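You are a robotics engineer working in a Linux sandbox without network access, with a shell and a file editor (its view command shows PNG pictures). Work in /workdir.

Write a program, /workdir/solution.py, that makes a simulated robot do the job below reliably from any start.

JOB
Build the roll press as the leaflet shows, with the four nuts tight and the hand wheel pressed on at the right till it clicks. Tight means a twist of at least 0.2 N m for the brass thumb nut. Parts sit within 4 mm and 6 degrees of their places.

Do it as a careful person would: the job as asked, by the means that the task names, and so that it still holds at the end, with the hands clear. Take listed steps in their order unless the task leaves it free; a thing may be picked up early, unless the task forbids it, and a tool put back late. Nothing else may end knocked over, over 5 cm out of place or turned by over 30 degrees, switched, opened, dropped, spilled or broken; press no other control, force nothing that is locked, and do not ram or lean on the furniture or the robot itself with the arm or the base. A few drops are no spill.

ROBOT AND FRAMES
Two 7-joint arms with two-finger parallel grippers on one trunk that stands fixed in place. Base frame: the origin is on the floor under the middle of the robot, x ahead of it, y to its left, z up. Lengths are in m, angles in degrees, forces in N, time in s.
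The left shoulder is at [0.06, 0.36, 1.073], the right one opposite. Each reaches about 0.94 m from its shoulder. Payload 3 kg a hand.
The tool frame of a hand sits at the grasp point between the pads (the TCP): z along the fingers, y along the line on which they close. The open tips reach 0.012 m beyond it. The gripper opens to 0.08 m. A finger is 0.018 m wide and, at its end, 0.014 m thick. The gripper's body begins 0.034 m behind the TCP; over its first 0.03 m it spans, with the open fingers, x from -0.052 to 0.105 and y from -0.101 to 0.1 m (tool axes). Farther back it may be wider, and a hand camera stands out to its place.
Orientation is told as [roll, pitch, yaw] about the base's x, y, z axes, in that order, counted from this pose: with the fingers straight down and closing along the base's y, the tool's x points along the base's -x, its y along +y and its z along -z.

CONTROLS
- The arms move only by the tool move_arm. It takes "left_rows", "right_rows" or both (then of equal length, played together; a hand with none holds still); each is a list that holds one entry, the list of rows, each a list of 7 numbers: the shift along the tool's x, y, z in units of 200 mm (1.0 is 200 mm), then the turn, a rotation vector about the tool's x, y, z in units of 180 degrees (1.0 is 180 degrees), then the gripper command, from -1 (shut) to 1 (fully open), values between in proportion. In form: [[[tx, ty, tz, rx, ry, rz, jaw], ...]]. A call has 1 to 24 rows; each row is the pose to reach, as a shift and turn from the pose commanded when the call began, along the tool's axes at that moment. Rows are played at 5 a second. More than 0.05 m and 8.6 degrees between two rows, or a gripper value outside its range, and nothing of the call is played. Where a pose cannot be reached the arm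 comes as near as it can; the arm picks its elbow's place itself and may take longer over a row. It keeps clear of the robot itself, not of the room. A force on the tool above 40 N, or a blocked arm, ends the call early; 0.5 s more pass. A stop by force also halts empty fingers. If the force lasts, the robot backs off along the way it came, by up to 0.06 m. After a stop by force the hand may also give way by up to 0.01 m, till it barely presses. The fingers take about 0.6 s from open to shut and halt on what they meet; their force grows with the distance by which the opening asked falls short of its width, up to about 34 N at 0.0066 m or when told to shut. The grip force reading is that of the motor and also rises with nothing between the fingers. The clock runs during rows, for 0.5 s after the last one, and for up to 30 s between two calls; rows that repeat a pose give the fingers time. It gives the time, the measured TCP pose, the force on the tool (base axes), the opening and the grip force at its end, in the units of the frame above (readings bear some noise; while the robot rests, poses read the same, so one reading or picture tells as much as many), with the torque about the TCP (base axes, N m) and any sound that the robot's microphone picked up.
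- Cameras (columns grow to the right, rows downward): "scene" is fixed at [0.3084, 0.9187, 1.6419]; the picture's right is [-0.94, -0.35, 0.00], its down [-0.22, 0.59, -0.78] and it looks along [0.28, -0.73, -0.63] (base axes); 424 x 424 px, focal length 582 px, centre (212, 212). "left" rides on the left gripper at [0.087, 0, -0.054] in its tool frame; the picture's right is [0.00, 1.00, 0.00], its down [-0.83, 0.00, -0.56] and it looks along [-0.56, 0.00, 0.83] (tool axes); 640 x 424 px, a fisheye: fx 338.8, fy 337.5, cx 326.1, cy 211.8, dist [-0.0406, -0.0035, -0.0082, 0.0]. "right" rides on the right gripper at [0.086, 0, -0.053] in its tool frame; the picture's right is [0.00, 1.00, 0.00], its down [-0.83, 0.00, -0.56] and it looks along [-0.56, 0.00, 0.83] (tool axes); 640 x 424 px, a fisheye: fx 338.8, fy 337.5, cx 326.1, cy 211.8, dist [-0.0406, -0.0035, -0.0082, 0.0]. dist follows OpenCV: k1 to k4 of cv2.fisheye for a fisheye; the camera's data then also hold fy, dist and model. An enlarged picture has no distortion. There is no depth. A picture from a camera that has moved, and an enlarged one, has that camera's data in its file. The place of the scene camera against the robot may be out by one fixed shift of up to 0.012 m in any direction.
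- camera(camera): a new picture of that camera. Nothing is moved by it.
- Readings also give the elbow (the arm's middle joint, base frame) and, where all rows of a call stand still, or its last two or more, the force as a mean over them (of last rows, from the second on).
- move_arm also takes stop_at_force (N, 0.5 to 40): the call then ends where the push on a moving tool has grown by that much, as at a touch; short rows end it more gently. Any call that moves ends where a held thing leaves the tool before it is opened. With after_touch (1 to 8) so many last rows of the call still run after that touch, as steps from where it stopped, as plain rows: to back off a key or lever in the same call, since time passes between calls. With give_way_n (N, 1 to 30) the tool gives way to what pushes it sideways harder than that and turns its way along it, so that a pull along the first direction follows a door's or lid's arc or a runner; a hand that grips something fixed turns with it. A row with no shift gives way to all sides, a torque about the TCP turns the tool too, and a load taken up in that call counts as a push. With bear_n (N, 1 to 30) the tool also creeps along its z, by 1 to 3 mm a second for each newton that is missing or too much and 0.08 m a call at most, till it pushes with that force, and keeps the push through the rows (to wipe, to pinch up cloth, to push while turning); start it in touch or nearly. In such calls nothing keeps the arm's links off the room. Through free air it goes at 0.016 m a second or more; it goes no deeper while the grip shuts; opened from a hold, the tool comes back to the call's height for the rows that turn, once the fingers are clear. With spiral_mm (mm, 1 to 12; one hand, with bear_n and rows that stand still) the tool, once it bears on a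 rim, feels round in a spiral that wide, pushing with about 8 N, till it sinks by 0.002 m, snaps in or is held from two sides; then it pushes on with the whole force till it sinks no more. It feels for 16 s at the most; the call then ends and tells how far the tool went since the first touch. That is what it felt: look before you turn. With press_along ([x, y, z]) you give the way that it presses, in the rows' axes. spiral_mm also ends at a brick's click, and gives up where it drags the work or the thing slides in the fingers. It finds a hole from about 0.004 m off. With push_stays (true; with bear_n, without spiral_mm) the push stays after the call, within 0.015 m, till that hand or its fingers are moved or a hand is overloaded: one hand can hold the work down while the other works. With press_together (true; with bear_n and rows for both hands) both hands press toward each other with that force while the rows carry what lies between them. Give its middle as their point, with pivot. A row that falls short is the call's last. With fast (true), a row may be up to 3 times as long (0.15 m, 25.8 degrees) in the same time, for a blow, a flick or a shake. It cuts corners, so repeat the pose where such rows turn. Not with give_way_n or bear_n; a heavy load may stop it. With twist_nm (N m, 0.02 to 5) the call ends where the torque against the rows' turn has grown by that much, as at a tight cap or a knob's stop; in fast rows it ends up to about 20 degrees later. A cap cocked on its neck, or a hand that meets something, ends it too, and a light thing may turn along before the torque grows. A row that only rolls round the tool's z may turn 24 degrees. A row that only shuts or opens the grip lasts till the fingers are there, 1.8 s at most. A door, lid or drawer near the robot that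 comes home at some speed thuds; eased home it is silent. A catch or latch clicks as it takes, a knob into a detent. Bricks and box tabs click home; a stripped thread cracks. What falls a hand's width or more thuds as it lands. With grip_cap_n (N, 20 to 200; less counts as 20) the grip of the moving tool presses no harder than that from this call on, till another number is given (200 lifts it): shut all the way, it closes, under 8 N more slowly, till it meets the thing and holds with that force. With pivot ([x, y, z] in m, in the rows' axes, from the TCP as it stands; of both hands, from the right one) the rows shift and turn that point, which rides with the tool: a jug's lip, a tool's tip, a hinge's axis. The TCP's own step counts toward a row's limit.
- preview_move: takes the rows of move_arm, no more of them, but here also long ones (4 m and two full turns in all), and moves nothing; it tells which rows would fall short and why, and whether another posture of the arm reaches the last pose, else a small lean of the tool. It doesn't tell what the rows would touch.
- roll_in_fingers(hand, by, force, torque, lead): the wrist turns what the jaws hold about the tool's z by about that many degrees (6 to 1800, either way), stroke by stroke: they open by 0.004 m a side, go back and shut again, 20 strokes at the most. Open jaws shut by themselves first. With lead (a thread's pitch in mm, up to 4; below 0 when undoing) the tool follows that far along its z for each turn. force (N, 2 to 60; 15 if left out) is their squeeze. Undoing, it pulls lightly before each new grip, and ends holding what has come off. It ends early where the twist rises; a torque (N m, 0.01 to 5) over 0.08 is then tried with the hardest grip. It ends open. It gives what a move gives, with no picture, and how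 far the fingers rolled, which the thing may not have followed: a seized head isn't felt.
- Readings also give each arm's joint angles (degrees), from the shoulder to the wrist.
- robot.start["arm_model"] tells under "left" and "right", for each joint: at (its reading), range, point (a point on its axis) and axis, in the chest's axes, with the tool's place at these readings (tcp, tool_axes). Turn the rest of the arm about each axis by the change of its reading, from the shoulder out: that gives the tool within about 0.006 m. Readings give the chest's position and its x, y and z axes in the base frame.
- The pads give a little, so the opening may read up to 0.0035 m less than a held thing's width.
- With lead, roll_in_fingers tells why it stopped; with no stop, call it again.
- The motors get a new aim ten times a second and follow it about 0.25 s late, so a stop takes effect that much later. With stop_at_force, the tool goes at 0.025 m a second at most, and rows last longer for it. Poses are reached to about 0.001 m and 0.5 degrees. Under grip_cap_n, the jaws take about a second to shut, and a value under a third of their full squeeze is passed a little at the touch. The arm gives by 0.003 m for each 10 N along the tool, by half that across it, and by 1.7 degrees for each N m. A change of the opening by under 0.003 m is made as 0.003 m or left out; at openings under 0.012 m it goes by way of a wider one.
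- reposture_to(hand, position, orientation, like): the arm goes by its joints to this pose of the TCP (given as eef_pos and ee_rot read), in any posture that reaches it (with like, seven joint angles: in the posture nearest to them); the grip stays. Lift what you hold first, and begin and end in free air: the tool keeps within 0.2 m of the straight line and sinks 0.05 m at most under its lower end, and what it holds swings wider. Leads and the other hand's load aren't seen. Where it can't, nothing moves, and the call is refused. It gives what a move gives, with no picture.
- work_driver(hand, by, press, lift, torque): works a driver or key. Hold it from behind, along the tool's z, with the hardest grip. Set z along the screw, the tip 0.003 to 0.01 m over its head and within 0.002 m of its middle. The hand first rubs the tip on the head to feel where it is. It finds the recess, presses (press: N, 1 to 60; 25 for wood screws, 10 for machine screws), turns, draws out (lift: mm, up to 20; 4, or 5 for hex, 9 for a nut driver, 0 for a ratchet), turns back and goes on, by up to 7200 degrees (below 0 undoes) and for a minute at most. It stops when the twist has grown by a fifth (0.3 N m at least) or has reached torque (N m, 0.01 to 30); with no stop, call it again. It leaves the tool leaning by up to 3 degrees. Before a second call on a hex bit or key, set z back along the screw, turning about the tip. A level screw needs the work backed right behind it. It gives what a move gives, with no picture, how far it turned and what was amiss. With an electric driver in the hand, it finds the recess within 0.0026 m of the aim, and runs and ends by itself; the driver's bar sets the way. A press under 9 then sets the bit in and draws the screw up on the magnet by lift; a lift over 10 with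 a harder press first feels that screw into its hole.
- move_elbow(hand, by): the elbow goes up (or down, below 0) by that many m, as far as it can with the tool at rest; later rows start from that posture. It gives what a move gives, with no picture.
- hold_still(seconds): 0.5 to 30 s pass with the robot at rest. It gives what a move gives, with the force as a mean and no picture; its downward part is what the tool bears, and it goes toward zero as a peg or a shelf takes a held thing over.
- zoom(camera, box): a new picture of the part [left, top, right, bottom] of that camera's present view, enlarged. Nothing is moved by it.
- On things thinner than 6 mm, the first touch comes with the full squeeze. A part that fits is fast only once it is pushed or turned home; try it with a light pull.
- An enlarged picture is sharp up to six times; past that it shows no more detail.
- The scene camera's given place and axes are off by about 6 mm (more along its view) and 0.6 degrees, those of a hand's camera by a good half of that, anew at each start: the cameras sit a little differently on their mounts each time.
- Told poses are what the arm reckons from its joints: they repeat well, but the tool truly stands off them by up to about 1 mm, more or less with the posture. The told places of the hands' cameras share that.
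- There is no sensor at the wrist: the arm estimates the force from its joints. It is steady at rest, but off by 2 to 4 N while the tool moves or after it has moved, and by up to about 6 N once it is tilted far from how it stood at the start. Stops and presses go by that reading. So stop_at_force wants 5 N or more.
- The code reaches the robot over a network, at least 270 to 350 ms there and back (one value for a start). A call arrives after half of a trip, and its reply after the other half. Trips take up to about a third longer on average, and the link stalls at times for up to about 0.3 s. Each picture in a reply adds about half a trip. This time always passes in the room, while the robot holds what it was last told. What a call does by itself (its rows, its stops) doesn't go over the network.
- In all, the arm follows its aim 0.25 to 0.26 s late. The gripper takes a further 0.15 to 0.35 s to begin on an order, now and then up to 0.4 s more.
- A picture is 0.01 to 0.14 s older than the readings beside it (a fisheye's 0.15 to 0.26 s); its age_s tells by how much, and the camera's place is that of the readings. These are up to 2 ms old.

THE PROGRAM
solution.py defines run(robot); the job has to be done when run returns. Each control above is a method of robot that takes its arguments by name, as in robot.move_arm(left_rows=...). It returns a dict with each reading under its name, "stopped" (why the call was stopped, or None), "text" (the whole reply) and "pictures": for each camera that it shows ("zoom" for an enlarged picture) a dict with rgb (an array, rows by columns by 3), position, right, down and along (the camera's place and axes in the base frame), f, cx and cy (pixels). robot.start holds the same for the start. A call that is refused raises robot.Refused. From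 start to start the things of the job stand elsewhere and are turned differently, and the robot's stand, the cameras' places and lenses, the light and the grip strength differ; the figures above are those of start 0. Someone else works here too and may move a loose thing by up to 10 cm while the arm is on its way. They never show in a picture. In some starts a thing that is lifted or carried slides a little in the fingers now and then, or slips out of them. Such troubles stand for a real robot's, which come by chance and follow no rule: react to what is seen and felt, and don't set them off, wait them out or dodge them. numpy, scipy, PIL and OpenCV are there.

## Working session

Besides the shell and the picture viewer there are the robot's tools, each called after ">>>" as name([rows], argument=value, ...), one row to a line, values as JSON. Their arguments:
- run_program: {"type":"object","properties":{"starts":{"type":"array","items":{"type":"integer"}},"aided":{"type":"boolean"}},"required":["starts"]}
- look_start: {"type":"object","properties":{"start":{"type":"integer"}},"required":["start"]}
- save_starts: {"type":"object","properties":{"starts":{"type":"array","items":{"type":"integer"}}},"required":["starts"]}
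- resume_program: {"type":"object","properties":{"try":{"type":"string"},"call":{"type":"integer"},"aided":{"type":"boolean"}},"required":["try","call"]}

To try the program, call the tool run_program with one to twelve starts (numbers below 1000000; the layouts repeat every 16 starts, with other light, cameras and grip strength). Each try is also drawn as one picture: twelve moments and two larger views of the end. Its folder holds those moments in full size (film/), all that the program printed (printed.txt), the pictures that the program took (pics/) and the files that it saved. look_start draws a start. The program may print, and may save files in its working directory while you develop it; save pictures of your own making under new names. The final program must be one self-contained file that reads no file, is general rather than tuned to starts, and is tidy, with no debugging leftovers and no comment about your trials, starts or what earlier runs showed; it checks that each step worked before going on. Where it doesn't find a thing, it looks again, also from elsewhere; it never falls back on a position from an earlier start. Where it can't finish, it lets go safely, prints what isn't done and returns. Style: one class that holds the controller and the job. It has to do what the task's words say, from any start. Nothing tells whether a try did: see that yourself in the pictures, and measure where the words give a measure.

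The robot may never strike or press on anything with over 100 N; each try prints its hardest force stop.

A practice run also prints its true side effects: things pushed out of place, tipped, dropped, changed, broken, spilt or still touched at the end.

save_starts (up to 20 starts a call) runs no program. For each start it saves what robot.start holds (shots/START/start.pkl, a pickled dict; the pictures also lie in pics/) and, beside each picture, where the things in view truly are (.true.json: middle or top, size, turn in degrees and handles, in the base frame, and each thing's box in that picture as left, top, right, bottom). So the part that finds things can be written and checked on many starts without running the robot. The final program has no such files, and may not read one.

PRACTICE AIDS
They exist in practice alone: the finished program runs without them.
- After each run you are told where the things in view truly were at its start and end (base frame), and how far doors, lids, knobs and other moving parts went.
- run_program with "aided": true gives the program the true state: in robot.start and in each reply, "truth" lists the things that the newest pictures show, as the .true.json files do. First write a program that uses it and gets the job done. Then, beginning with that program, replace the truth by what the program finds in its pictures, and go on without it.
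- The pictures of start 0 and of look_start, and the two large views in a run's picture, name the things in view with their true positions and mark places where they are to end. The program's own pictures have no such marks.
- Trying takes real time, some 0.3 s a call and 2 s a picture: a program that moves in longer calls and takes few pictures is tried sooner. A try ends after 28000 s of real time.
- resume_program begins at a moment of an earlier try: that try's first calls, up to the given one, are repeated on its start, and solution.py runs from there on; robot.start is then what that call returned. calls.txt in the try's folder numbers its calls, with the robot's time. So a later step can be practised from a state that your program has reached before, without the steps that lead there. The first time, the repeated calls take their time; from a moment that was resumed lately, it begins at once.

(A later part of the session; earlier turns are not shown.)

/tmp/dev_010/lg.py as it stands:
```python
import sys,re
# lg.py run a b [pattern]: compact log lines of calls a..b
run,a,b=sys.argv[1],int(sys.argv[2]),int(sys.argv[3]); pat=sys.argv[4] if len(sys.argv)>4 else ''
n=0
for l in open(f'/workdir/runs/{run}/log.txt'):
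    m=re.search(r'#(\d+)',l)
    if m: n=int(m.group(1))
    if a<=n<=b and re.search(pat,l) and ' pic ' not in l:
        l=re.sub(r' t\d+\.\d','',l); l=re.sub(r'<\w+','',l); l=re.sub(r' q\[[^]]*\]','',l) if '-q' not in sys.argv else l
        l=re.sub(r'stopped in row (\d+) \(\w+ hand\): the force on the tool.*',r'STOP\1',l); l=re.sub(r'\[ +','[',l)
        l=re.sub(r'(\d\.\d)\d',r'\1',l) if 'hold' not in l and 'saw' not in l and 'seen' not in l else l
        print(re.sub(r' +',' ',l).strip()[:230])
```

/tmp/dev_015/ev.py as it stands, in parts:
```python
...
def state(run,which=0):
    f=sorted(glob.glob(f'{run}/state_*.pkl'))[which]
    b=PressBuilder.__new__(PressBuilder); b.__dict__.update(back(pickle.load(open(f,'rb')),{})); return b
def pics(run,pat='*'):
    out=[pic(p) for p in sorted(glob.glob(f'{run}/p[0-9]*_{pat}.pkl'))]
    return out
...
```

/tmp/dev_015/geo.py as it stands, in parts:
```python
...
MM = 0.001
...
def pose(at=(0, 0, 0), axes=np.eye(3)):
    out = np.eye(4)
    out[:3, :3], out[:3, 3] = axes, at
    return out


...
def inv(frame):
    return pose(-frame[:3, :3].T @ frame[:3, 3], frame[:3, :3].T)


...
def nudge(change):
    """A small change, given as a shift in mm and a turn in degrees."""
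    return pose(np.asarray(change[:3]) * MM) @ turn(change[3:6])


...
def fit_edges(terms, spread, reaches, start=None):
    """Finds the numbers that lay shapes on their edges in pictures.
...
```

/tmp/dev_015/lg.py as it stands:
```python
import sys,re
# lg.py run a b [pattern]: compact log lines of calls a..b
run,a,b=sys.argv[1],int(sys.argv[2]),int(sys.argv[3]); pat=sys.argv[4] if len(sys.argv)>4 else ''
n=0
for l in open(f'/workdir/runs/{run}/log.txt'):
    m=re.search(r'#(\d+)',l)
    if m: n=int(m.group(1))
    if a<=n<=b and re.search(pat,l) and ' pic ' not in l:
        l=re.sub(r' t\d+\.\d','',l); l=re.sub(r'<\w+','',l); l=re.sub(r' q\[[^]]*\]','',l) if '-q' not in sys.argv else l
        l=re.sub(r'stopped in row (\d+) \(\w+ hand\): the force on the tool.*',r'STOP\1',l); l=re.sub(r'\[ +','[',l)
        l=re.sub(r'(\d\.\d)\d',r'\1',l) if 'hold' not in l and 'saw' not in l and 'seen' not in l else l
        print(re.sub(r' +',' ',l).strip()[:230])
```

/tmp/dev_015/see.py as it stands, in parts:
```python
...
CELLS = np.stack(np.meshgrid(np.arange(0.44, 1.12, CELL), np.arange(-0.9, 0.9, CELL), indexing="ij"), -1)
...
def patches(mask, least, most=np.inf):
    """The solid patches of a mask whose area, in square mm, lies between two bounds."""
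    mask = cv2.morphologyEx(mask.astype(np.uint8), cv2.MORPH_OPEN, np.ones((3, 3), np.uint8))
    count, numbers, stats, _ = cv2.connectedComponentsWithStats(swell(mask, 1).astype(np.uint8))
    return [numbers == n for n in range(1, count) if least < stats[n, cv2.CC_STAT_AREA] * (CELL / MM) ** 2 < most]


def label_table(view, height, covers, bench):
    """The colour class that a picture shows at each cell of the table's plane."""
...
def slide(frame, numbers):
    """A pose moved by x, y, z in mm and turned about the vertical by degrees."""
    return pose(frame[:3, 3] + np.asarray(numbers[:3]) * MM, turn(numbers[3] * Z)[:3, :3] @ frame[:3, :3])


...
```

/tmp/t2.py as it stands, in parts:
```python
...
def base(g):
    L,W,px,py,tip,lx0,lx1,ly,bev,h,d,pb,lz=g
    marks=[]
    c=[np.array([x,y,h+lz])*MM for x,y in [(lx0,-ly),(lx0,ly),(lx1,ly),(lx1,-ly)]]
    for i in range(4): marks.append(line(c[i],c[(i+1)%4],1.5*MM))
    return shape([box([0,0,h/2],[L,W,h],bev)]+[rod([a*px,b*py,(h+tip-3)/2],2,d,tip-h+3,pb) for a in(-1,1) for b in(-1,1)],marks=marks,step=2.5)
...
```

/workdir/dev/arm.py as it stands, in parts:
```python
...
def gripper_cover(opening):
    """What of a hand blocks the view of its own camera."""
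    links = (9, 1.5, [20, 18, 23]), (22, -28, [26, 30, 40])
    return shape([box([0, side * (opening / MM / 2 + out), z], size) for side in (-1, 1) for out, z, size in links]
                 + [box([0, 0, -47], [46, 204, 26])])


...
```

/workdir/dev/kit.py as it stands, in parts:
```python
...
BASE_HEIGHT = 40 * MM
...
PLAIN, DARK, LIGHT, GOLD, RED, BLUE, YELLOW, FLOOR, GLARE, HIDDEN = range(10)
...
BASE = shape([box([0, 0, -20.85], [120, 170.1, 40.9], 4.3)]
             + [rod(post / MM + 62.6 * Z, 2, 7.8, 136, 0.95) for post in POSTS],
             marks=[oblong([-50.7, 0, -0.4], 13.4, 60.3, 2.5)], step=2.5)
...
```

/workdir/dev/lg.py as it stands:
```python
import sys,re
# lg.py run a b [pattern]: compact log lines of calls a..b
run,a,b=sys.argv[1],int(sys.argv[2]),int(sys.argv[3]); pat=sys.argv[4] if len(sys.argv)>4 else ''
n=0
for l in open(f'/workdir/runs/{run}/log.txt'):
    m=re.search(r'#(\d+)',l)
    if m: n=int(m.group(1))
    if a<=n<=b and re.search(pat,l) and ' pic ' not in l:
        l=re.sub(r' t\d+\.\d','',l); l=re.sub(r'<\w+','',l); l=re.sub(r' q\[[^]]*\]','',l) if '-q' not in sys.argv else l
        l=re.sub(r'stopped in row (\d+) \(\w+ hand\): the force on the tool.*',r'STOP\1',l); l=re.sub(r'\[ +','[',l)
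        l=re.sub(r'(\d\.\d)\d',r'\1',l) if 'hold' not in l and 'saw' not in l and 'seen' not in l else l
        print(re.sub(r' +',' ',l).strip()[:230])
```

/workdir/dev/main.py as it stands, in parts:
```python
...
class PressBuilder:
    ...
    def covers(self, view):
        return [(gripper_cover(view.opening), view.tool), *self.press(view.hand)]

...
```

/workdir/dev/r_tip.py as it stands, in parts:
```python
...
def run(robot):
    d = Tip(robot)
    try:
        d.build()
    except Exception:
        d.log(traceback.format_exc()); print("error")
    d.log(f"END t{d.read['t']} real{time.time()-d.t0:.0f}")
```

```bash
cd /workdir; python3 dev/lg.py 016_start50 0 70 'cal|!!' | grep -v travel; echo; python3 dev/lg.py 016_start54 136 200 'plan|saw|hold|!!|confirm|seen|==' ; echo;  python3 dev/lg.py 016_start54 445 530 'plan|saw|hold|!!|confirm|seen|==|feel'
```

```text
!! setback: the base does not look as it should
cal right guess [777. -85. 790.] base [779.3 -99.1 781.0] 0.0 fix [-0.7 -2.8 -2.8] [0.0 0.4 0.2]
cal left guess [779.3 -99.1 781.0] base [780.5 -99.6 779.5] 0.0 fix [2.9 -1.5 0.7] [0.0 -0.1 -0.5]

!! about[10s] middle [736.2 487.5 747.6] tip 90 s0.8 [([0.77, 0.47, 0.7], 90)]
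== middle #136 real739
plan[17.1s] middle left c143 w76 pick 736.2 487.5 756.6 -115 -0 0 -> press 779.8 62.1 906.4 90 -90 0
confirm True
!! DEVDROP middle 740.0 152.0 822.1 15 -57 -15
hold middle [0. 0. 0.] [0. 0. 0.] False
!! setback: the middle has slid too far in the fingers
hold middle [0. 0. 0.] [0. 0. 0.] False
saw[0.5s] midd/1(738,131,150) s0.78 f0.81 | n 14 -> 14
== middle #156 real861
plan[0.9s] middle left c24 w20 pick 836.1 293.4 766.9 -129 0 -0 -> press 779.8 53.1 915.9 -180 0 -0
saw[1.4s] midd/0(840,294,51) s0.81 f0.85; cap/0(755,313,127) s0.71 f0.71 | n 14 -> 14
plan[0.9s] middle left c23 w20 pick 840.1 294.1 766.9 -129 0 -0 -> press 779.8 53.1 915.9 -180 0 -0
saw[1.2s] cap/0(755,313,127) s0.68 f0.70; midd/0(840,294,52) s0.68 f0.80 | n 14 -> 14
hold middle [-2.69 0.85 1.84] [0.09 -0.1 0.25] True
hold middle [-0.15 0.02 -0.03] [0.06 0.05 -0.04] True
seen middle 0.97 -0.8
== middle #177 real959
plan[97.0s] middle right c153 w35 pick 730.0 135.7 757.9 163 -12 -42 -> TABLE 670.0 200.0 787.5 90 46 -0
saw[1.0s] | n 13 -> 13
confirm True
hold middle [-2.86 0.01 -0.05] [0.06 0.01 0.02] True
saw[0.5s] | n 13 -> 13
plan[0.5s] middle right c55 w20 pick 660.5 208.0 777.9 180 0 -65 -> press 781.0 -51.5 917.9 -0 -0 -25
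saw[0.3s] | n 13 -> 13
confirm True

seen nut 0.99 -0.3
== tighten #445 real2151
== nut #445 real2151
plan[0.2s] nut right c21 w26 pick 605.7 -399.7 757.4 0 -0 10 -> press 808.1 -51.5 918.4 180 -0 -10
saw[0.8s] nut/0(605,-400,0) s0.95 f0.91 | n 3 -> 3
!! DEVDROP nut 704.0 -142.0 828.2 -64 73 36
!! setback: the nut has slipped out
saw[1.3s] nut/0(717,-172,0) s0.80 f0.83 | n 2 -> 3
== nut #459 real2186
plan[0.3s] nut right c20 w26 pick 717.1 -171.7 757.4 75 10 -3 -> press 808.1 -51.5 918.4 45 7 -7
saw[0.4s] nut/2(719,-171,0) s0.82 f0.88 | n 3 -> 3
plan[0.3s] nut right c20 w26 pick 657.9 -328.4 757.4 105 10 3 -> press 808.1 -51.5 918.4 45 7 -7
saw[0.3s] nut/0(658,-329,0) s0.96 f0.91 | n 3 -> 3
hold nut [-1.19 0.08 -1.01] [-0.01 0.01 0. ] True
#470 r feel_in 806.6 -51.3 933.1 45 7 -7 e[-0.8 0.9 -0.0] 0.3 F[-0.8 -0.7 -1.4] w25.2
#471 r feel_in 807.3 -51.6 916.8 45 7 -7 e[-0.1 0.6 1.1] 0.3 F[-0.9 -2.3 2.1] w24.9
seen nut 0.99 -0.6
== tighten #475 real2221
== nut #475 real2221
plan[90.7s] nut right c266 w26 pick 717.3 -179.5 757.0 75 29 -8 -> TABLE 670.1 138.6 761.0 150 -30 -52
saw[0.2s] nut/2(719,-171,0) s0.84 f0.85 | n 2 -> 2
hold nut [-0.9 -0. -0.29] [-0.05 7.07 0.03] True
saw[0.2s] | n 2 -> 2
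plan[8.2s] nut left c98 w26 pick 680.2 132.8 756.6 -30 -0 -0 -> press 806.9 57.0 909.4 -90 -90 0
saw[0.5s] nut/1(670,129,61) s0.74 f0.85 | n 2 -> 2
plan[8.1s] nut left c94 w26 pick 671.8 128.2 756.6 -29 -0 -0 -> press 806.9 57.0 909.4 -90 -90 0
saw[0.4s] nut/1(669,129,61) s0.76 f0.85 | n 2 -> 2
hold nut [-2.17 0.79 2.09] [-0.06 0.01 0.12] True
#504 l feel_in 805.9 58.4 923.0 -90 -90 0 e[-0.2 -0.7 -0.1] 0.2 F[0. -3.3 -0.7] w24.6
#505 l feel_in 806.5 58.5 918.8 -90 -90 0 e[0.3 -0.6 13.1] 0.1 F[0.5 -2.4 0. ] w24.6 STOP1
#506 l feel_in 806.5 58.9 926.7 -90 -90 0 e[0. 0.4 -0.1] 0.0 F[1. -2.4 -2.7] w24.6
hold nut [-0.28 0.12 0.07] [-0.01 0.01 0.12] True
#508 l feel_in 805.9 60.0 923.9 -90 -90 -0 e[-0.0 0.8 -0.6] 0.3 F[0.9 -2.2 -1.4] w24.6
#509 l feel_in 805.9 59.6 918.6 -90 -90 -0 e[-0.0 0.4 13.2 ] 0.3 F[1.8 -1.5 0.4] w24.6 STOP1
#510 l feel_in 805.6 59.5 926.1 -90 -90 0 e[-0.3 -0.1 -0.5] 0.1 F[2.2 -2.3 -1.3] w24.6
hold nut [-0.02 0. 0.02] [-0. 0.01 0.1 ] True
#512 l feel_in 806.5 61.2 924.4 -90 -90 0 e[0.5 0.4 -0.1] 0.3 F[-0.2 -4.4 -2. ] w24.6
#513 l feel_in 806.3 60.6 918.8 -90 -90 0 e[0.3 -0.1 13.4] 0.3 F[1.4 -2.6 0.7] w24.6 STOP1
#514 l feel_in 806.0 60.3 926.7 -90 -90 0 e[-0.3 -0.3 -0.1] 0.1 F[1.8 -3.3 -3.4] w24.6
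hold nut [-0.2 -0.03 0.09] [0. 0.02 0.06] True
#516 l feel_in 806.1 57.7 924.1 -90 -90 1 e[0.0 0.0 -0.5 ] 0.4 F[1.2 -3.1 -1.4] w24.6
#517 l feel_in 806.0 56.9 917.1 -90 -90 1 e[-0.0 -0.7 11.9] 0.4 F[0.7 -5.3 -1.1] w24.6 STOP1
#518 l feel_in 805.4 57.7 925.0 -90 -90 1 e[-0.6 0.8 -0.1] 0.1 F[1.2 -3.1 -2.3] w24.6
hold nut [0.17 0. -0.09] [-0. 0.01 0.07] True
#520 l feel_in 807.1 60.2 923.3 -90 -90 0 e[-0.3 0.2 0.0] 0.1 F[1. -4.4 -0.7] w24.6
#521 l feel_in 807.5 60.4 918.7 -90 -90 0 e[0.0 0.4 13.3] 0.1 F[0.6 -1.5 0.4] w24.6 STOP1
#522 l feel_in 807.4 60.6 926.0 -90 -90 0 e[-0.1 0.2 -0.7] 0.0 F[0.4 -1.3 -2.6] w24.6
hold nut [-0.26 0.01 0.13] [-0. 0.02 0.05] True
#524 l feel_in 804.6 58.3 924.2 -90 -90 0 e[-0.0 -0.2 -0.2] 0.1 F[1.3 -2. -1.5] w24.6
#525 l feel_in 804.6 58.1 918.5 -90 -90 0 e[-0.0 -0.4 13.4] 0.1 F[2.1 -2.8 -0.1] w24.6 STOP1
#526 l feel_in 804.7 58.6 926.0 -90 -90 0 e[0.1 0.5 -0.5] 0.0 F[0.7 -2.2 -2.3] w24.6
hold nut [0.21 0.01 -0.11] [-0. 0.01 0.06] True
#528 l feel_in 806.8 58.7 925.1 -90 -90 0 e[-0.6 0.2 0.3] 0.1 F[0.1 -1.9 -1.2] w24.6
#529 l feel_in 807.2 59.3 918.5 -90 -90 0 e[-0.2 0.8 13.2 ] 0.4 F[-0.1 -1.6 1.2] w24.6 STOP1
#530 l feel_in 807.3 59.1 925.9 -90 -90 0 e[0.1 -0.2 -0.6] 0.5 F[2.3 -3.8 -3. ] w24.6
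```

```bash
cd /workdir; python3 dev/lg.py 016_start61 105 150 'plan|saw|hold|!!|confirm|seen|==|pick|reach' ; echo;  python3 dev/lg.py 016_start61 455 560 'plan|saw|hold|!!|confirm|seen|==' | cut -c1-150; grep -c . runs/016_start61/log.txt
```

```text
seen middle 1.0 -0.6
== middle #105 real479
plan[0.7s] middle left c36 w20 pick 616.1 276.8 767.6 -76 19 5 -> press 780.0 -52.9 917.3 -180 -0 -20
saw[0.2s] midd/0(616,278,104) s0.88 f0.86 | n 13 -> 13
#108 l pick_up 615.7 278.1 807.0 -76 20 5 e[0.0 0.3 0.3] 0.2 F[-0.5 0.9 -0.8] w36.0
#109 l pick_up 616.2 278.1 769.0 -76 20 5 e[0.5 0.3 1.3] 0.2 F[-0.9 1.1 -0.7] w36.0
#110 l set_jaws 616.0 278.0 769.1 -76 20 5 e[0.1 0.1 1.0] 0.2 F[-0.9 0.3 -0.2] w19.9
#111 l pick_up 615.4 278.9 792.9 -76 20 5 e[-0.4 0.9 -0.4] 0.1 F[0. 1. -6.1] w19.9
!! DEVDROP middle 672.0 46.0 826.0 30 -53 -30
!! setback: the middle has slipped out
saw[1.7s] midd/1(690,68,81) s0.88 f0.86; whee/0(678,155,0) s0.88 f0.88; spri/0(660,-25,0) s0.90 f0.99; spri/0(580,-138,0) s0.85 f1.00; nut/0(615,10,0) s0.82 f0.95 | n 12 -> 13
== middle #118 real553
plan[99.2s] middle right c153 w76 pick 690.1 67.5 755.6 -9 0 -0 -> press 780.6 -58.5 908.5 -90 90 -0
saw[1.4s] whee/0(678,155,0) s0.91 f0.89; nut/0(615,9,0) s0.91 f0.92; spri/0(660,-26,0) s0.91 f0.95 | n 13 -> 13
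confirm True
#123 r pick_up 690.9 66.6 795.9 -8 0 -0 e[0.0 -0.1 1.2] 0.5 F[-0.6 0.9 1.1] w79.4
#124 r pick_up 691.3 67.2 762.7 -8 0 -0 e[0.4 0.4 7.0] 0.6 F[0.5 1.5 2.3] w79.4 STOP1
#125 r set_jaws 690.3 67.1 762.5 -9 0 0 e[-1. -0.1 -0.2] 0.8 F[0.2 1.1 0.3] w79.4
#126 r pick_up 690.6 66.8 827.2 -9 0 0 e[-0.4 -0.3 -0.4] 0.5 F[1.2 1.6 -0.7] w79.4
!! setback: STOP1
saw[1.7s] midd/1(690,67,81) s0.85 f0.88; spri/0(580,-138,0) s0.85 f0.97 | n 12 -> 13
== middle #129 real758
plan[92.5s] middle left c172 w35 pick 694.2 93.4 758.6 -79 0 0 -> TABLE 660.0 252.9 805.2 120 -78 -45
saw[0.9s] whee/0(678,156,0) s0.90 f0.87; midd/1(691,68,82) s0.54 f0.90 | n 13 -> 13
#132 l pick_up 695.2 93.6 798.6 -79 0 -0 e[0.5 -0.8 0.9] 0.2 F[-0.3 0.7 -0.3] w60.0
#133 l pick_up 694.6 94.6 758.7 -79 0 0 e[-0.0 0.1 0.0] 0.2 F[0.4 0.3 -1.4] w60.0
#134 l set_jaws 692.2 93.3 759.0 -80 0 0 e[-2.4 -1.2 0.3] 0.7 F[-3.5 0.4 -0.4] w34.8
#135 l pick_up 691.0 93.9 779.8 -80 0 0 e[-2.8 -0.2 -3.9] 0.9 F[-4.5 0. -6.6] w34.6
hold middle [-4.58 -0.15 1.25] [0.25 2.12 0.03] True
saw[0.2s] | n 13 -> 13
plan[0.6s] middle left c58 w20 pick 655.8 241.3 778.6 -150 27 -48 -> press 780.0 -52.9 917.3 -0 -0 -35
#145 l travel 657.7 247.4 869.8 -13 -25 -45 e[1.7 5.4 15.4] 142.9 F[0.6 -0.9 0. ] w35.5 {'left hand out of reach, approached as far as the arm can': 'row 2 (row 2: joint 6 at its end (1 is at the shoulder); short by 0.02 m and 3.0
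!! setback: left hand out of reach, approached as far as the arm can
== middle #145 real1032
plan[0.5s] middle left c68 w20 pick 672.2 250.8 778.6 30 -25 43 -> press 780.0 -52.9 917.3 -0 -0 -40
saw[1.3s] whee/0(679,155,-0) s0.76 f0.50 | n 13 -> 13
confirm True
#148 l pick_up 672.0 251.0 817.5 30 -25 43 e[-0.2 0.0 -0.1] 0.2 F[0.3 -0.5 -3.5] w35.5
#149 l pick_up 671.7 250.4 778.8 30 -25 43 e[-0.5 -0.5 0.1] 0.2 F[0.6 -0.9 -2.1] w35.5
#150 l set_jaws 671.9 251.2 778.8 30 -25 43 e[-0.1 0.4 0.1] 0.2 F[1.5 0. -1.8] w19.9

!! about[9s] wheel [639.5 -66.7 769.0] tip 128 s0.7 []
== wheel #455 real2517
plan[11.4s] wheel left c118 w51 pick 639.0 -56.0 768.1 91 -38 -7 -> press 774.8 -95.9 845.8 -90 -0 -60
confirm True
hold wheel [1.6 -0.01 -0.9 ] [0. -0. 0.07] True
hold wheel [0.23 -0.06 -0.05] [0. -0. 0.] True
hold wheel [-0.8 0.04 0.23] [-0. 0. 0.01] True
hold wheel [0.21 -0.04 -0.1 ] [0. 0.01 -0.02] True
hold wheel [0.19 -0.01 0.05] [0. -0. 0.] True
hold wheel [-0.25 0.02 -0. ] [-0. 0.01 -0.01] True
hold wheel [-0.09 -0.01 -0. ] [0. 0. 0.01] True
hold wheel [-1. -0.01 -0.48] [0. 18.41 0.01] True
!! setback: the wheel has slid too far in the fingers
hold wheel [-1.76 -0.26 -0.15] [0.04 -5.33 0.04] True
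saw[1.1s] | n 1 -> 1
== wheel #502 real3767
plan[0.2s] wheel right c49 w51 pick 640.0 -189.0 766.2 -90 50 0 -> press 780.5 -96.5 843.5 -90 50 -0
saw[0.8s] | n 1 -> 1
confirm False
saw[0.9s] | n 0 -> 0
saw[0.8s] | n 0 -> 0
saw[0.1s] | n 0 -> 0
saw[1.0s] | n 0 -> 0
saw[1.1s] | n 0 -> 0
saw[0.1s] | n 0 -> 0
saw[0.1s] | n 0 -> 0
saw[1.2s] whee/0(646,-219,-0) s0.34 f0.74 | n 0 -> 1
plan[0.2s] wheel right c41 w51 pick 645.6 -218.8 765.6 -0 0 5 -> press 780.5 -96.5 843.5 48 86 5
saw[0.8s] | n 1 -> 1
confirm False
saw[0.9s] | n 0 -> 0
saw[0.7s] | n 0 -> 0
saw[0.1s] | n 0 -> 0
saw[1.0s] | n 0 -> 0
saw[1.1s] | n 0 -> 0
saw[0.1s] | n 0 -> 0
saw[0.1s] | n 0 -> 0
saw[1.2s] whee/0(645,-219,0) s0.37 f0.75 | n 0 -> 1
plan[0.3s] wheel right c42 w51 pick 645.3 -218.9 765.6 30 -3 4 -> press 780.5 -96.5 843.5 48 86 5
saw[1.0s] | n 1 -> 1
confirm False
saw[1.0s] | n 0 -> 0
saw[0.7s] | n 0 -> 0
saw[0.1s] | n 0 -> 0
1269
```

```bash
cd /workdir; python3 dev/lg.py 016_start54 530 600 'plan|saw|hold|!!|confirm|seen|==|cal' | cut -c1-150;  python3 dev/lg.py 016_start54 618 665 'pick_up|confirm|plan' | cut -c1-150; head -30 runs/016_start50/log.txt | cut -c1-120 | grep -v travel; ls runs/016_start50 | head -30 | tr '\n' ' '; grep -h "^cal right" runs/01[3-6]*/log.txt | cut -c1-70
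```

```text
hold nut [-0.1 -0.02 0.04] [0. 0.01 0.04] True
!! setback: the nut does not go on
hold nut [-0.08 -0.05 0.04] [0. 0.02 0.01] True
saw[0.5s] nut/1(707,197,30) s0.73 f0.85 | n 2 -> 2
#543 r travel 740.3 -29.7 970.9 -0 -0 -0 e[-0.7 -0.2 0.0] 0.2 F[-0.5 -1.9 0.1] w41.7
#545 r travel 719.6 30.5 981.0 -55 -0 -0 e[-1.4 -0.0 0.1] 0.4 F[-0.7 -1.6 0.8] w41.7
#547 r travel 690.7 0.6 980.6 10 -0 -25 e[-0.3 0.0 -0.2] 0.2 F[-0.7 0.5 -2.5] w41.7
#549 r travel 760.8 -109.0 1001.0 90 25 -10 e[-0.2 0.4 0.1] 0.2 F[-1.8 -1.8 -2.9] w41.7
#551 r travel 761.1 -69.7 980.9 90 -0 -0 e[0.0 -0.2 0.0] 0.2 F[-0.8 -1.8 0.1] w41.7
#553 r travel 710.4 -49.7 1000.7 100 -15 -30 e[-0.6 -0.2 -0.1] 0.5 F[-0.7 -2.7 -2.6] w41.7
cal right guess [781.0 0.5 780.8] base [781.1 0.6 780.8] -0.0 fix [-1.1 4.1 0.1] [-0.2 0.4 -0.2]
#556 l travel 739.8 30.7 968.5 0 0 0 e[0.0 -0.3 -0.3] 0.2 F[0.7 0. -1.3] w41.7
#558 l travel 719.9 -28.7 978.2 55 0 0 e[0.1 0.2 -0.6] 0.1 F[2.1 2.7 0.2] w41.7
#560 l travel 689.6 0.3 979.0 -10 0 -25 e[-0.1 -0.7 0.1] 0.1 F[1.8 1.1 0. ] w41.7
#562 l travel 760.0 111.3 998.5 -90 -25 -10 e[0.2 0.2 -0.3] 0.1 F[0.5 -0.7 0.1] w41.7
#564 l travel 759.6 70.6 978.6 -90 -0 -0 e[-0.1 -0.4 -0.2] 0.1 F[1.2 0.9 0.3] w41.7
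#566 l travel 709.9 50.7 998.7 -100 15 -30 e[0.1 -0.3 -0.1] 0.2 F[3.6 1.1 -0.2] w41.7
cal left guess [779.7 1.0 778.8] base [779.6 0.9 778.6] -0.1 fix [3.1 -3.5 -4.2] [-0.0 -0.3 0.1 ]
== nut #567 real2698
plan[8.2s] nut left c97 w26 pick 708.6 195.3 756.6 -60 -0 -0 -> press 806.8 56.9 909.2 -90 -90 0
saw[0.5s] nut/1(707,198,32) s0.76 f0.83 | n 2 -> 2
hold nut [-2.06 0.9 1.39] [-0.06 0.02 0.26] True
hold nut [-0.59 0.05 0.25] [-0. -0.02 0.13] True
hold nut [-0.4 -0.07 0.17] [0.01 -0.03 0.08] True
hold nut [0.01 -0.03 -0.02] [0. -0.03 -0. ] True
seen nut 0.96 -0.1
== tighten #593 real2810
== tighten #593 real2810
== tighten #593 real2810
== tighten #593 real2810
== tighten #593 real2810
== wheel #593 real2810
plan[0.3s] wheel right c42 w51 pick 623.4 31.1 764.9 75 0 -0 -> press 781.0 -94.3 843.3 45 90 -0
saw[0.8s] whee/0(625,30,0) s0.87 f0.89 | n 1 -> 1
plan[8.7s] wheel right c93 w51 pick 671.8 -47.7 765.9 103 -12 -15 -> press 781.0 -97.3 843.3 -90 55 -0
confirm True
#623 r pick_up 663.1 -48.9 805.0 102 -12 -15 e[-0.3 0.5 1.0] 0.2 F[-0.9 -2.2 1.2] w67.5
#624 r pick_up 669.9 -48.2 771.4 102 -12 -15 e[-1.4 -0.7 5.5] 0.1 F[-4.3 -1.8 -1.4] w67.2 STOP1
#625 r set_jaws 669.9 -48.2 771.4 102 -12 -15 e[0. 0. 0.] 0.0 F[-4.6 -1.8 -1.1] w67.2
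#626 r pick_up 656.6 -51.3 834.8 102 -12 -15 e[-0.1 0.2 -0.1] 0.1 F[-1.7 -3.3 -0.4] w67.5
plan[12.5s] wheel right c122 w51 pick 672.8 -49.8 763.7 103 -42 -20 -> press 781.0 -94.3 843.3 -62 86 -4
confirm True
#643 r pick_up 667.1 -52.0 802.6 103 -42 -20 e[0.2 -0.2 0.2] 0.3 F[0.1 -1.9 0.6] w67.5
#644 r pick_up 670.0 -51.0 777.6 103 -42 -20 e[-2.2 -0.9 13.8] 0.3 F[0.3 -2.5 -0.7] w67.5 STOP1
#645 r set_jaws 670.1 -51.0 777.7 103 -42 -20 e[0.1 0. 0.1] 0.1 F[-0.1 -2.4 -0.9] w67.5
#646 r pick_up 661.2 -53.9 841.9 103 -42 -20 e[0.2 -0.1 -0.0] 0.2 F[-0.2 -1.9 -1.9] w67.5
plan[106.3s] wheel right c117 w51 pick 672.8 -49.7 764.1 140 1 -1 -> TABLE 632.1 -131.5 765.5 150 -20 -34
confirm True
#663 r pick_up 672.5 -50.0 802.9 140 1 -1 e[0.6 0.0 -0.1] 0.2 F[-1.3 0.8 -0.7] w64.5
#664 r pick_up 671.5 -50.1 763.8 140 1 -1 e[-0.3 -0.0 -0.2] 0.2 F[-1.4 -0.6 1.4] w64.5
#665 r set_jaws 671.6 -50.5 763.7 140 1 -1 e[-0.1 -0.4 -0.2] 0.1 F[-1.2 -0.2 1.2] w51.6
  #3 pic 1 survey_views
  #5 pic 2 survey_views
  #8 pic 3 survey_views
  #10 pic 4 survey_views
  #12 pic 5 calibrate
  #14 pic 6 calibrate
  #16 pic 7 calibrate
  #18 pic 8 calibrate
  #20 pic 9 calibrate
  #22 pic 10 calibrate
!! setback: the base does not look as it should
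  #25 pic 11 survey_views
  #27 pic 12 survey_views
calls.txt film film.png log.txt p001_survey_views.pkl p002_survey_views.pkl p003_survey_views.pkl p004_survey_views.pkl p005_calibrate.pkl p006_calibrate.pkl p007_calibrate.pkl p008_calibrate.pkl p009_calibrate.pkl p010_calibrate.pkl p011_survey_views.pkl p012_survey_views.pkl p013_survey_views.pkl p014_survey_views.pkl p015_calibrate.pkl p016_calibrate.pkl p017_calibrate.pkl p018_calibrate.pkl p019_calibrate.pkl p020_calibrate.pkl p021_calibrate.pkl p022_calibrate.pkl p023_calibrate.pkl p024_calibrate.pkl p025_calibrate.pkl p026_calibrate.pkl cal right guess [781. -87. 790.] base [ 780.15 -100.26  781.32] -0.09 
cal right guess [779. -85. 790.] base [ 781.37 -100.63  780.37] -0.04 
cal right guess [780. 205. 790.] base [780.56 200.82 780.23] -0.11 fix
cal right guess [777.  91. 790.] base [780.2   99.45 780.56] 0.04 fix 
cal right guess [776.   1. 790.] base [779.03   0.28 779.92] 0.11 fix 
cal right guess [776.  12. 790.] base [779.25  -0.23 779.31] 0.24 fix 
cal right guess [778.  95. 790.] base [779.04  98.78 779.39] 0.05 fix 
cal right guess [782.   6. 790.] base [780.9    0.46 779.93] 0.14 fix 
cal right guess [780. -87. 790.] base [780.52 -99.62 780.08] -0.05 fix
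cal right guess [782.   5. 790.] base [780.89  -0.04 781.41] -0.15 fix
cal right guess [779. -85. 790.] base [ 780.83 -100.74  780.77] 0.04 f
cal right guess [779.  95. 790.] base [780.44  99.67 780.48] 0.08 fix 
cal right guess [776. -85. 790.] base [779.1  -99.89 779.94] 0.07 fix 
cal right guess [779.   4. 790.] base [779.98   0.24 780.3 ] -0.08 fix
cal right guess [776. -85. 790.] base [ 780.41 -100.26  779.31] 0.08 f
cal right guess [782.   3. 790.] base [780.57  -0.88 780.75] 0.07 fix 
cal right guess [777.   8. 790.] base [780.09  -0.99 780.49] 0.04 fix 
cal right guess [779. 188. 790.] base [780.75 198.89 780.8 ] -0.0 fix 
cal right guess [777.   5. 790.] base [779.44   0.44 780.82] 0.08 fix 
cal right guess [774. -83. 790.] base [779.08 -99.45 780.49] 0.21 fix 
cal right guess [782.   1. 790.] base [781.04  -1.38 780.33] 0.03 fix 
cal right guess [776. -85. 790.] base [780.76 -99.64 781.31] 0.16 fix 
cal right guess [780. -85. 790.] base [780.87 -97.67 780.79] 0.09 fix 
cal right guess [782.  96. 790.] base [780.64  99.96 780.09] 0.05 fix 
cal right guess [777. -85. 790.] base [779.38 -99.15 781.04] 0.0 fix [
cal right guess [778. -87. 790.] base [ 779.85 -100.94  780.33] 0.13 f
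cal right guess [780.   2. 790.] base [781.08   0.54 780.89] -0.1 fix 
cal right guess [781.08   0.54 780.89] base [781.1    0.67 780.85] -0.
cal right guess [783.   7. 790.] base [780.87   0.55 780.77] 0.11 fix 
cal right guess [780.   4. 790.] base [779.47  -0.5  780.51] 0.08 fix 
cal right guess [779.   4. 790.] base [780.65  -1.54 780.96] -0.09 fix
```

```bash
cd /workdir; sed -n 150,312p dev/geo.py; cat dev/ev1.py
```

```text
    found = []
    for solid in solids:
        ticks = [np.linspace(-half, half, int(np.ceil(2 * half / step)) + 1) for half in solid.half]
        points = np.stack(np.meshgrid(*ticks), -1).reshape(-1, 3)
        points = points[(np.abs(points) > solid.half - 1e-6).any(1)]
        if solid.axis is not None:
            flat = np.arange(3) != solid.axis
            across = np.linalg.norm(points[:, flat], axis=1, keepdims=True)
            points[:, flat] *= solid.radius / np.maximum(across, solid.radius)
        found.append(points + solid.middle)
    return np.vstack(found)


def shape(solids, grooves=(), marks=(), step=1.5):
    """A thing made of solids, with grooves cut across the first one and further edges (marks) on its faces."""
    marks = list(marks)
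    for groove in grooves:
        along = np.eye(3)[groove.axis] * solids[0].half[groove.axis]
        for side in (-1, 1):
            rim = circle(groove.middle + side * along, groove.axis, groove.radius, step * MM)
            marks.append(rim[gap_to(solids[0], rim[:, :3]) < 1e-6])
            lip = groove.middle + side * groove.radius * X
            marks.append(line(lip - along, lip + along, step * MM))
    hulls = [skin([solid], solid.half.max() if solid.axis is None else solid.radius / 2) for solid in solids]
    return Record(solids=solids, grooves=grooves, marks=marks, hulls=hulls, step=step * MM)


def seen_edges(thing, eye):
    """The edge samples of a shape that it does not hide itself."""
    edges = np.vstack([part for solid in thing.solids for part in solid_edges(solid, eye, thing.step)])
    for groove in thing.grooves:
        edges = edges[gap_to(groove, edges[:, :3]) > 0]
    edges = np.vstack([edges, *thing.marks])
    for solid in thing.solids:
        shrink = max(0.15 * MM, 1.05 * solid.bevel if solid.axis is None else 0)
        rays = edges[:, :3] - eye
        hidden = hit_depth(solid, eye, rays, shrink) < 1
        if solid.axis is not None and solid.bevel:
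            hidden &= hit_depth(solid, eye, rays) < 1 - 2 * solid.bevel / np.linalg.norm(rays, axis=1)
        edges = edges[~hidden]
    return edges


# ---------------------------------------------------------------- pictures

def to_pixels(view, points):
    """Pixels of points given in the camera's frame."""
    x, y, z = np.moveaxis(points, -1, 0)
    if view.dist is None:
        scale = 1 / np.maximum(z, 1e-3)
    else:
        radius = np.hypot(x, y) + 1e-12
        angle = np.minimum(np.arctan2(radius, z), 1.5)
        scale = angle * np.polyval([*view.dist[::-1], 1], angle ** 2) / radius
    return np.stack([x * scale, y * scale], -1) * view.focal + view.centre


def in_picture(view, pixels, border=2):
    return ((pixels > border) & (pixels < np.array(view.lab.shape[1::-1]) - 1 - border)).all(-1)


def sample(image, pixels):
    flat = pixels.reshape(-1, pixels.shape[-2], 2).astype(np.float32)
    out = cv2.remap(image, flat[..., 0], flat[..., 1], cv2.INTER_LINEAR, borderMode=cv2.BORDER_REPLICATE)
    return out.reshape(pixels.shape[:-1] + image.shape[2:])


def lay_edges(view, thing, frame, covers=()):
    """Points, pixels and pixel normals of a shape's edges. Poses are in the camera's frame."""
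    edges = seen_edges(thing, inv(frame)[:3, 3])
    points = carry(frame, edges[:, :3])
    pixels = to_pixels(view, points)
    keep = in_picture(view, pixels, 4) & (points[:, 2] > 0.02)
    for cover, place in covers:
        eye = inv(place)
        for solid in cover.solids:
            keep &= hit_depth(solid, eye[:3, 3], points @ eye[:3, :3].T, -0.7 * MM) > 1
    along = unit(to_pixels(view, carry(frame, edges[:, :3] + 0.1 * MM * edges[:, 3:])) - pixels)
    return edges[keep, :3], pixels[keep], (along[:, ::-1] * [1, -1])[keep]


def find_edges(view, pixels, normals, reach):
    """The offset of the likeliest colour edge across each sample, and how far to trust it."""
    steps = np.arange(-np.ceil(reach) - 1, np.ceil(reach) + 2)
    across = pixels[:, None] + steps[:, None] * normals[:, None]
    along = normals[:, None, ::-1] * [1, -1]
    profile = sum(sample(view.lab, across + k * along) for k in (-1.5, 0, 1.5)) / 3
    slope = np.linalg.norm(ndimage.gaussian_filter1d(profile, 1.0, axis=1, order=1, mode="nearest"), axis=2)
    before, here, after = slope[:, :-2], slope[:, 1:-1], slope[:, 2:]
    merit = np.where((here >= before) & (here > after), np.sqrt(here) * np.exp(-(steps[1:-1] / reach) ** 2), 0)
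    best = np.arange(len(pixels)), merit.argmax(1)
    fine = (before[best] - after[best]) / np.minimum(2 * (before[best] - 2 * here[best] + after[best]), -1e-6)
    trust = np.clip((here[best] - 0.35) / 1.2, 0, 1) * (merit[best] > 0)
    return steps[1:-1][best[1]] + np.clip(fine, -1, 1), trust


def edge_maps(lab):
    """How strong an edge each pixel has across each of six directions."""
    smooth = cv2.GaussianBlur(lab, (0, 0), 1.2)
    down, right = np.gradient(smooth, axis=(0, 1))
    return np.array([np.linalg.norm(np.cos(angle) * right + np.sin(angle) * down, axis=2) ** 0.5
                     for angle in np.arange(6) * np.pi / 6])


def sweep(view, thing, place, covers, ticks):
    """The numbers, among all mixes of their ticks, that lay a shape on the strongest edges."""
    points, pixels, normals = lay_edges(view, thing, place(np.zeros(len(ticks))), covers)
    spots = pixels
    for axis, values in zip(np.eye(len(ticks)), ticks):
        moves = [to_pixels(view, carry(place(value * axis), points)) - pixels for value in values]
        spots = spots[..., None, :, :] + np.float32(moves)
    column, row = np.moveaxis(np.clip(spots + 0.5, 0, np.array(view.lab.shape[1::-1]) - 1).astype(int), -1, 0)
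    facing = np.round(np.arctan2(normals[:, 1], normals[:, 0]) * 6 / np.pi).astype(int) % 6
    strength = view.edges[facing, row, column].sum(-1)
    return np.array([values[n] for values, n in zip(ticks, np.unravel_index(strength.argmax(), strength.shape))])


def fit_edges(terms, spread, reaches, start=None):
    """Finds the numbers that lay shapes on their edges in pictures.

    A term is (view, shape, the shape's pose in the camera as a function of the numbers, covers). The numbers
    are expected within spread of zero. Reaches are the search widths in mm, round by round. Gives the numbers
    and, for each term's edge samples, how surely (0 to 1) they were found where they should be.
    """
    spread = np.asarray(spread, float)
    numbers = np.zeros(len(spread)) if start is None else np.array(start, float)
    for reach in reaches:
        matches, hits = [], []
        for view, thing, place, covers in terms:
            frame = place(numbers)
            points, pixels, normals = lay_edges(view, thing, frame, covers)
            if len(points) < 8:
                hits.append(np.zeros(1))
                continue
            per_mm = view.focal[0] * MM / np.median(np.linalg.norm(carry(frame, points), axis=1))
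            width = max(reach * per_mm, 1.6)
            offsets, trust = find_edges(view, pixels, normals, width)
            hits.append(trust * (np.abs(offsets) < max(0.5 * per_mm, 1.0)))
            matches.append((view, place, points, pixels + offsets[:, None] * normals, normals, trust, width / 3))
        if not matches:
            break

        def misses(values):
            return np.concatenate([((to_pixels(view, carry(place(values), points)) - aims) * normals).sum(1) / scale
                                   for view, place, points, aims, normals, _, scale in matches])

        miss = misses(numbers)
        slopes = np.stack([misses(numbers + 0.01 * axis) - miss for axis in np.eye(len(numbers))], 1) / 0.01
        trust = np.concatenate([match[5] for match in matches])
        step = np.zeros(len(numbers))
        for _ in range(5):
            weighted = slopes.T * (trust / (1 + (miss + slopes @ step) ** 2))
            step = -np.linalg.solve(weighted @ slopes + np.diag(4 / spread ** 2),
                                    weighted @ miss + 4 * numbers / spread ** 2)
        numbers += step
    return numbers, hits


def best_fit(term, ticks, spread):
    """The better of two edge fits of one shape: from where it is expected, and from the best of a sweep."""
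    fits = [fit_edges([term], spread, [2.5, 1.8, 1.2, 1, 1], start) for start in (None, sweep(*term, ticks))]
    numbers, (hits,) = max(fits, key=lambda fit: fit[1][0].mean())
    return numbers, hits
exec(open('/workdir/dev/ev.py').read())
from lay import layout
from multiprocessing import Pool
NM={'short':'short roll','long':'long roll'}
def one(run):
  s=int(run.split('start')[1])%16; b=state(run); t=time.time()
  b.bench=np.abs(CELLS[...,0]-0.75)<0.2; b.cradle=None; b.loose=[]; b.ground=np.full(CELLS.shape[:2],HIDDEN,np.uint8)
  V=pics(run,'survey_views')
  for v in V: v.eye=v.told@b.fix[v.hand]
  b.map_table(V); L=[(NM.get(k,k),np.array(c),y) for k,c,y in layout(s) if 'wheel' not in k]
  def judge(p):
      if p.name=='wheel': return 'W'
      c=p.pose@pose([0,-0.0115*(p.name=='long roll'),0]); 
      d=min([np.linalg.norm(c[:2,3]-t[:2]) for k,t,y in L if k==p.name]); return d*1000
  def txt(p): return f'{p.name[:4]}/{p.rest}({p.pose[0,3]*1000:.0f},{p.pose[1,3]*1000:.0f}) p{p.proof:.2f} s{p.share:.2f} f{p.fill:.2f} r{p.free:.2f}'+(str(np.round(p.stub)) if hasattr(p,'stub') else '')
  out=f'{run[5:]} {time.time()-t:.0f}s n{len(b.loose)} crad {b.cradle is not None}'
  good=[p for p in b.loose if p.rest==0 and p.name!='wheel' and judge(p)<6]
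  out+=f' maxerr {max(map(judge,good)):.1f} {txt(max(good,key=judge))} minproof {txt(min(good,key=lambda p:p.proof))} wheel {[round(float(p.proof),2) for p in b.loose if p.name=="wheel"]}'
  out+=''.join('\n   FALSE '+txt(p) for p in b.loose if p not in good and not(p.name=='wheel' and p.rest==0))
  out+=''.join(f'\n   MISS {k} {c}' for k,c,y in L if not any(p.name==k and np.linalg.norm(p.pose[:2,3]-c[:2])<0.018 for p in good))
  g=labim(b.ground); g[~b.bench[::-1,::-1]]//=2
  for p in b.loose:
      c=cell_of(p.pose[:3,3]); cv2.putText(g,f'{p.name[:3]}{p.rest}',(int(g.shape[1]-c[1]),int(g.shape[0]-c[0])),0,0.45,(255,0,255),1,cv2.LINE_AA)
  if 'h' in sys.argv[1]:
    for k,v in enumerate(pics(run,'run')):
      at=(v.tool@pose(APPROACH*Z))[:3,3]; b.note_parts(v,at)
      near=[p for p in b.loose if np.linalg.norm(p.pose[:2,3]-at[:2])<0.13]
      out+=''.join(f'\n   h{k} {"fresh" if p.fresh else "old"} '+txt(p)+f' e{judge(p) if p.name=="wheel" else round(judge(p),1)}' for p in near if (np.linalg.norm(p.pose[:2,3]-at[:2])<0.03 and (p.proof<0.75 or not p.fresh)) or p.rest or (p.name!='wheel' and judge(p)>3))
  return out,g
if __name__=='__main__':
  cv2.setNumThreads(1)
  R=Pool(2).map(one,sys.argv[2:])
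  for o,g in R: print(o.replace('0.','.'))
  tile([g for o,g in R],2,900,'/workdir/v/a.png')
```

```bash
cd /workdir; cat > /tmp/g1.py <<'EOF'
exec(open('/workdir/dev/ev.py').read())
from multiprocessing import Pool
def one(run):
    b=state(run); true=b.base['left']; b.base={}; b.built=[]; b.table=0.75; b.bench=np.abs(CELLS[...,0]-0.75)<0.2
    V=pics(run,'survey_views')[:4]
    L=np.array([label_table(v,b.table+BASE_HEIGHT,b.covers(v),b.bench) for v in V])
    out=run[5:]
    blue=(L==BLUE).sum(0); seen=(L!=HIDDEN).sum(0)
    for m in (blue>0,(blue>0)&(blue==seen),(blue>0)&(blue>0.5*seen),(blue>0)&(blue>=seen-1)):
        blobs=patches(m&b.bench,3000)
        mid,size,_=cv2.minAreaRect(CELLS[max(blobs,key=np.sum)].astype(np.float32))
        out+=f' | {np.round((np.array(mid)-true[:2,3])*1000)} {np.round(np.sort(size)*1000)} {max(map(np.sum,blobs))*4}'
    return out
for o in Pool(2).map(one,sorted(glob.glob('runs/01[56]_*'))): print(o)
EOF
OMP_NUM_THREADS=1 python3 /tmp/g1.py
```

```text
015_start32 | [-1. 14.] [126. 194.] 19320 | [2. 3.] [120. 172.] 15588 | [2. 3.] [120. 172.] 15588 | [-1. 14.] [126. 194.] 19320
015_start33 | [-1. -5.] [118. 198.] 22272 | [-0.  1.] [116. 186.] 17980 | [-0.  1.] [116. 186.] 17980 | [-1. -5.] [118. 198.] 22272
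015_start34 | [-4. 16.] [128. 202.] 22616 | [-7.  1.] [118. 172.] 17420 | [-7.  1.] [118. 172.] 17420 | [-4. 16.] [128. 202.] 22616
015_start35 | [-1.  5.] [126. 196.] 22488 | [ 3. -8.] [118. 170.] 14068 | [ 3. -8.] [118. 170.] 14068 | [-1.  5.] [126. 196.] 22488
015_start36 | [-4. 15.] [120. 202.] 21148 | [-2.  0.] [116. 172.] 16596 | [-2.  0.] [116. 172.] 16596 | [-4. 15.] [120. 202.] 21148
015_start37 | [1. 3.] [120. 190.] 21052 | [ 2. -4.] [118. 176.] 13724 | [ 2. -4.] [118. 176.] 13724 | [1. 3.] [120. 190.] 21052
015_start38 | [-4.  8.] [118. 196.] 21864 | [-3. -0.] [116. 180.] 16688 | [-3. -0.] [116. 180.] 16688 | [-4.  8.] [118. 196.] 21864
015_start39 | [ -3. -11.] [118. 188.] 17596 | [-3. -0.] [118. 166.] 15184 | [-3. -0.] [118. 166.] 15184 | [ -3. -11.] [118. 188.] 17596
015_start42 | [-3.  6.] [118. 198.] 21764 | [-4. -5.] [116. 176.] 15696 | [-4. -5.] [116. 176.] 15696 | [-3.  6.] [118. 198.] 21764
015_start43 | [-5. 18.] [120. 202.] 19672 | [4. 2.] [102. 170.] 14572 | [4. 2.] [102. 170.] 14572 | [-5. 18.] [120. 202.] 19672
015_start45 | [ 1. -0.] [120. 194.] 21892 | [-1. -9.] [116. 176.] 15728 | [-1. -9.] [116. 176.] 15728 | [ 1. -0.] [120. 194.] 21892
015_start46 | [-4. 15.] [124. 194.] 19212 | [-0.  2.] [116. 168.] 15136 | [-0.  2.] [116. 168.] 15136 | [-4. 15.] [124. 194.] 19212
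016_start48 | [ 0. 15.] [120. 202.] 20376 | [ 1. -1.] [118. 170.] 15604 | [ 1. -1.] [118. 170.] 15604 | [ 0. 15.] [120. 202.] 20376
016_start49 | [ 2. -5.] [120. 196.] 22100 | [ 3. -1.] [118. 188.] 16580 | [ 3. -1.] [118. 188.] 16580 | [ 2. -5.] [120. 196.] 22100
016_start50 | [-4. 15.] [122. 190.] 18792 | [-1.  6.] [116. 172.] 15240 | [-1.  6.] [116. 172.] 15240 | [-4. 15.] [122. 190.] 18792
016_start52 | [-2. 14.] [124. 194.] 19748 | [-6.  2.] [116. 170.] 15512 | [-6.  2.] [116. 170.] 15512 | [-2. 14.] [124. 194.] 19748
016_start54 | [0. 1.] [124. 196.] 22836 | [ 2. -8.] [116. 178.] 16112 | [ 2. -8.] [116. 178.] 16112 | [0. 1.] [124. 196.] 22836
016_start57 | [3. 6.] [118. 198.] 22792 | [ 3. -4.] [118. 178.] 18404 | [ 3. -4.] [118. 178.] 18404 | [3. 6.] [118. 198.] 22792
016_start58 | [-0.  5.] [120. 192.] 21984 | [ 1. -0.] [118. 182.] 16224 | [ 1. -0.] [118. 182.] 16224 | [-0.  5.] [120. 192.] 21984
016_start61 | [-1.  5.] [122. 196.] 22604 | [ 1. -1.] [118. 184.] 17860 | [ 1. -1.] [118. 184.] 17860 | [-1.  5.] [122. 196.] 22604
```

```bash
cd /workdir; cat > /tmp/g2.py <<'EOF'
exec(open('/workdir/dev/ev.py').read())
from multiprocessing import Pool
def one(run):
    b=state(run); out=run[5:]
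    V=[v for v in pics(run,'calibrate') if v.hand=='right'][:6]; true=b.base['right']
    for dx,dy in ((0,0),(-7,3),(3,-9),(0,9),(-4,15),(0,-15)):
        guess=pose([true[0,3]+dx*MM,true[1,3]+dy*MM,0.79]); terms=[]
        for view in V:
            covers=[(gripper_cover(view.opening), inv(b.mount['right']))]
            terms.append((view, BASE, lambda n, eye=view.told: inv(eye @ nudge(n[:6])) @ slide(guess, n[6:]), covers))
        numbers,hits=fit_edges(terms,[4,4,6,.5,.5,.5,30,30,30,10],[20, 16, 12, 10, 8, 6, 4, 3, 2, 1.5, 1, 1])
        out+=f' | {min(h.mean() for h in hits):.2f} {np.linalg.norm((slide(guess,numbers[6:])-true)[:3,3])*1000:.1f}'
    return out
cv2.setNumThreads(1)
for o in Pool(2).map(one,sorted(glob.glob('runs/01[56]_*'))): print(o)
EOF
time OMP_NUM_THREADS=1 python3 /tmp/g2.py
```

```text
015_start32 | 0.81 0.0 | 0.81 0.0 | 0.81 0.0 | 0.81 0.0 | 0.81 0.0 | 0.81 0.0
015_start33 | 0.71 0.0 | 0.71 0.0 | 0.71 0.0 | 0.71 0.0 | 0.71 0.0 | 0.71 0.0
015_start34 | 0.81 0.0 | 0.81 0.0 | 0.81 0.0 | 0.81 0.0 | 0.81 0.0 | 0.81 0.0
015_start35 | 0.76 0.0 | 0.76 0.0 | 0.76 0.0 | 0.76 0.0 | 0.76 0.0 | 0.76 0.0
015_start36 | 0.77 0.0 | 0.77 0.0 | 0.77 0.0 | 0.77 0.0 | 0.77 0.0 | 0.77 0.0
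015_start37 | 0.70 0.0 | 0.70 0.0 | 0.70 0.0 | 0.70 0.0 | 0.70 0.0 | 0.70 0.0
015_start38 | 0.72 0.0 | 0.72 0.0 | 0.72 0.0 | 0.72 0.0 | 0.72 0.0 | 0.72 0.0
015_start39 | 0.72 0.0 | 0.72 0.0 | 0.72 0.0 | 0.72 0.0 | 0.72 0.0 | 0.72 0.0
015_start42 | 0.78 0.0 | 0.78 0.0 | 0.78 0.0 | 0.78 0.0 | 0.78 0.0 | 0.78 0.0
015_start43 | 0.80 0.0 | 0.80 0.0 | 0.80 0.0 | 0.80 0.0 | 0.80 0.0 | 0.80 0.0
015_start45 | 0.75 0.0 | 0.75 0.0 | 0.75 0.0 | 0.75 0.0 | 0.75 0.0 | 0.75 0.0
015_start46 | 0.80 0.0 | 0.80 0.0 | 0.80 0.0 | 0.80 0.0 | 0.80 0.0 | 0.80 0.0
016_start48 | 0.71 0.0 | 0.71 0.0 | 0.70 0.0 | 0.71 0.0 | 0.70 0.0 | 0.71 0.0
016_start49 | 0.72 0.0 | 0.72 0.0 | 0.72 0.0 | 0.72 0.0 | 0.72 0.0 | 0.72 0.0
016_start50 | 0.37 0.1 | 0.37 0.1 | 0.37 0.1 | 0.38 0.1 | 0.37 0.1 | 0.37 0.1
016_start52 | 0.80 0.0 | 0.80 0.0 | 0.80 0.0 | 0.80 0.0 | 0.80 0.0 | 0.80 0.0
016_start54 | 0.72 0.0 | 0.72 0.0 | 0.72 0.0 | 0.72 0.0 | 0.72 0.0 | 0.72 0.0
016_start57 | 0.75 0.0 | 0.75 0.0 | 0.75 0.0 | 0.75 0.0 | 0.75 0.0 | 0.75 0.0
016_start58 | 0.72 0.0 | 0.72 0.0 | 0.72 0.0 | 0.72 0.0 | 0.72 0.0 | 0.72 0.0
016_start61 | 0.75 0.0 | 0.75 0.0 | 0.75 0.0 | 0.75 0.0 | 0.75 0.0 | 0.75 0.0
real	1m3.145s
user	1m44.204s
sys	0m3.126s
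```

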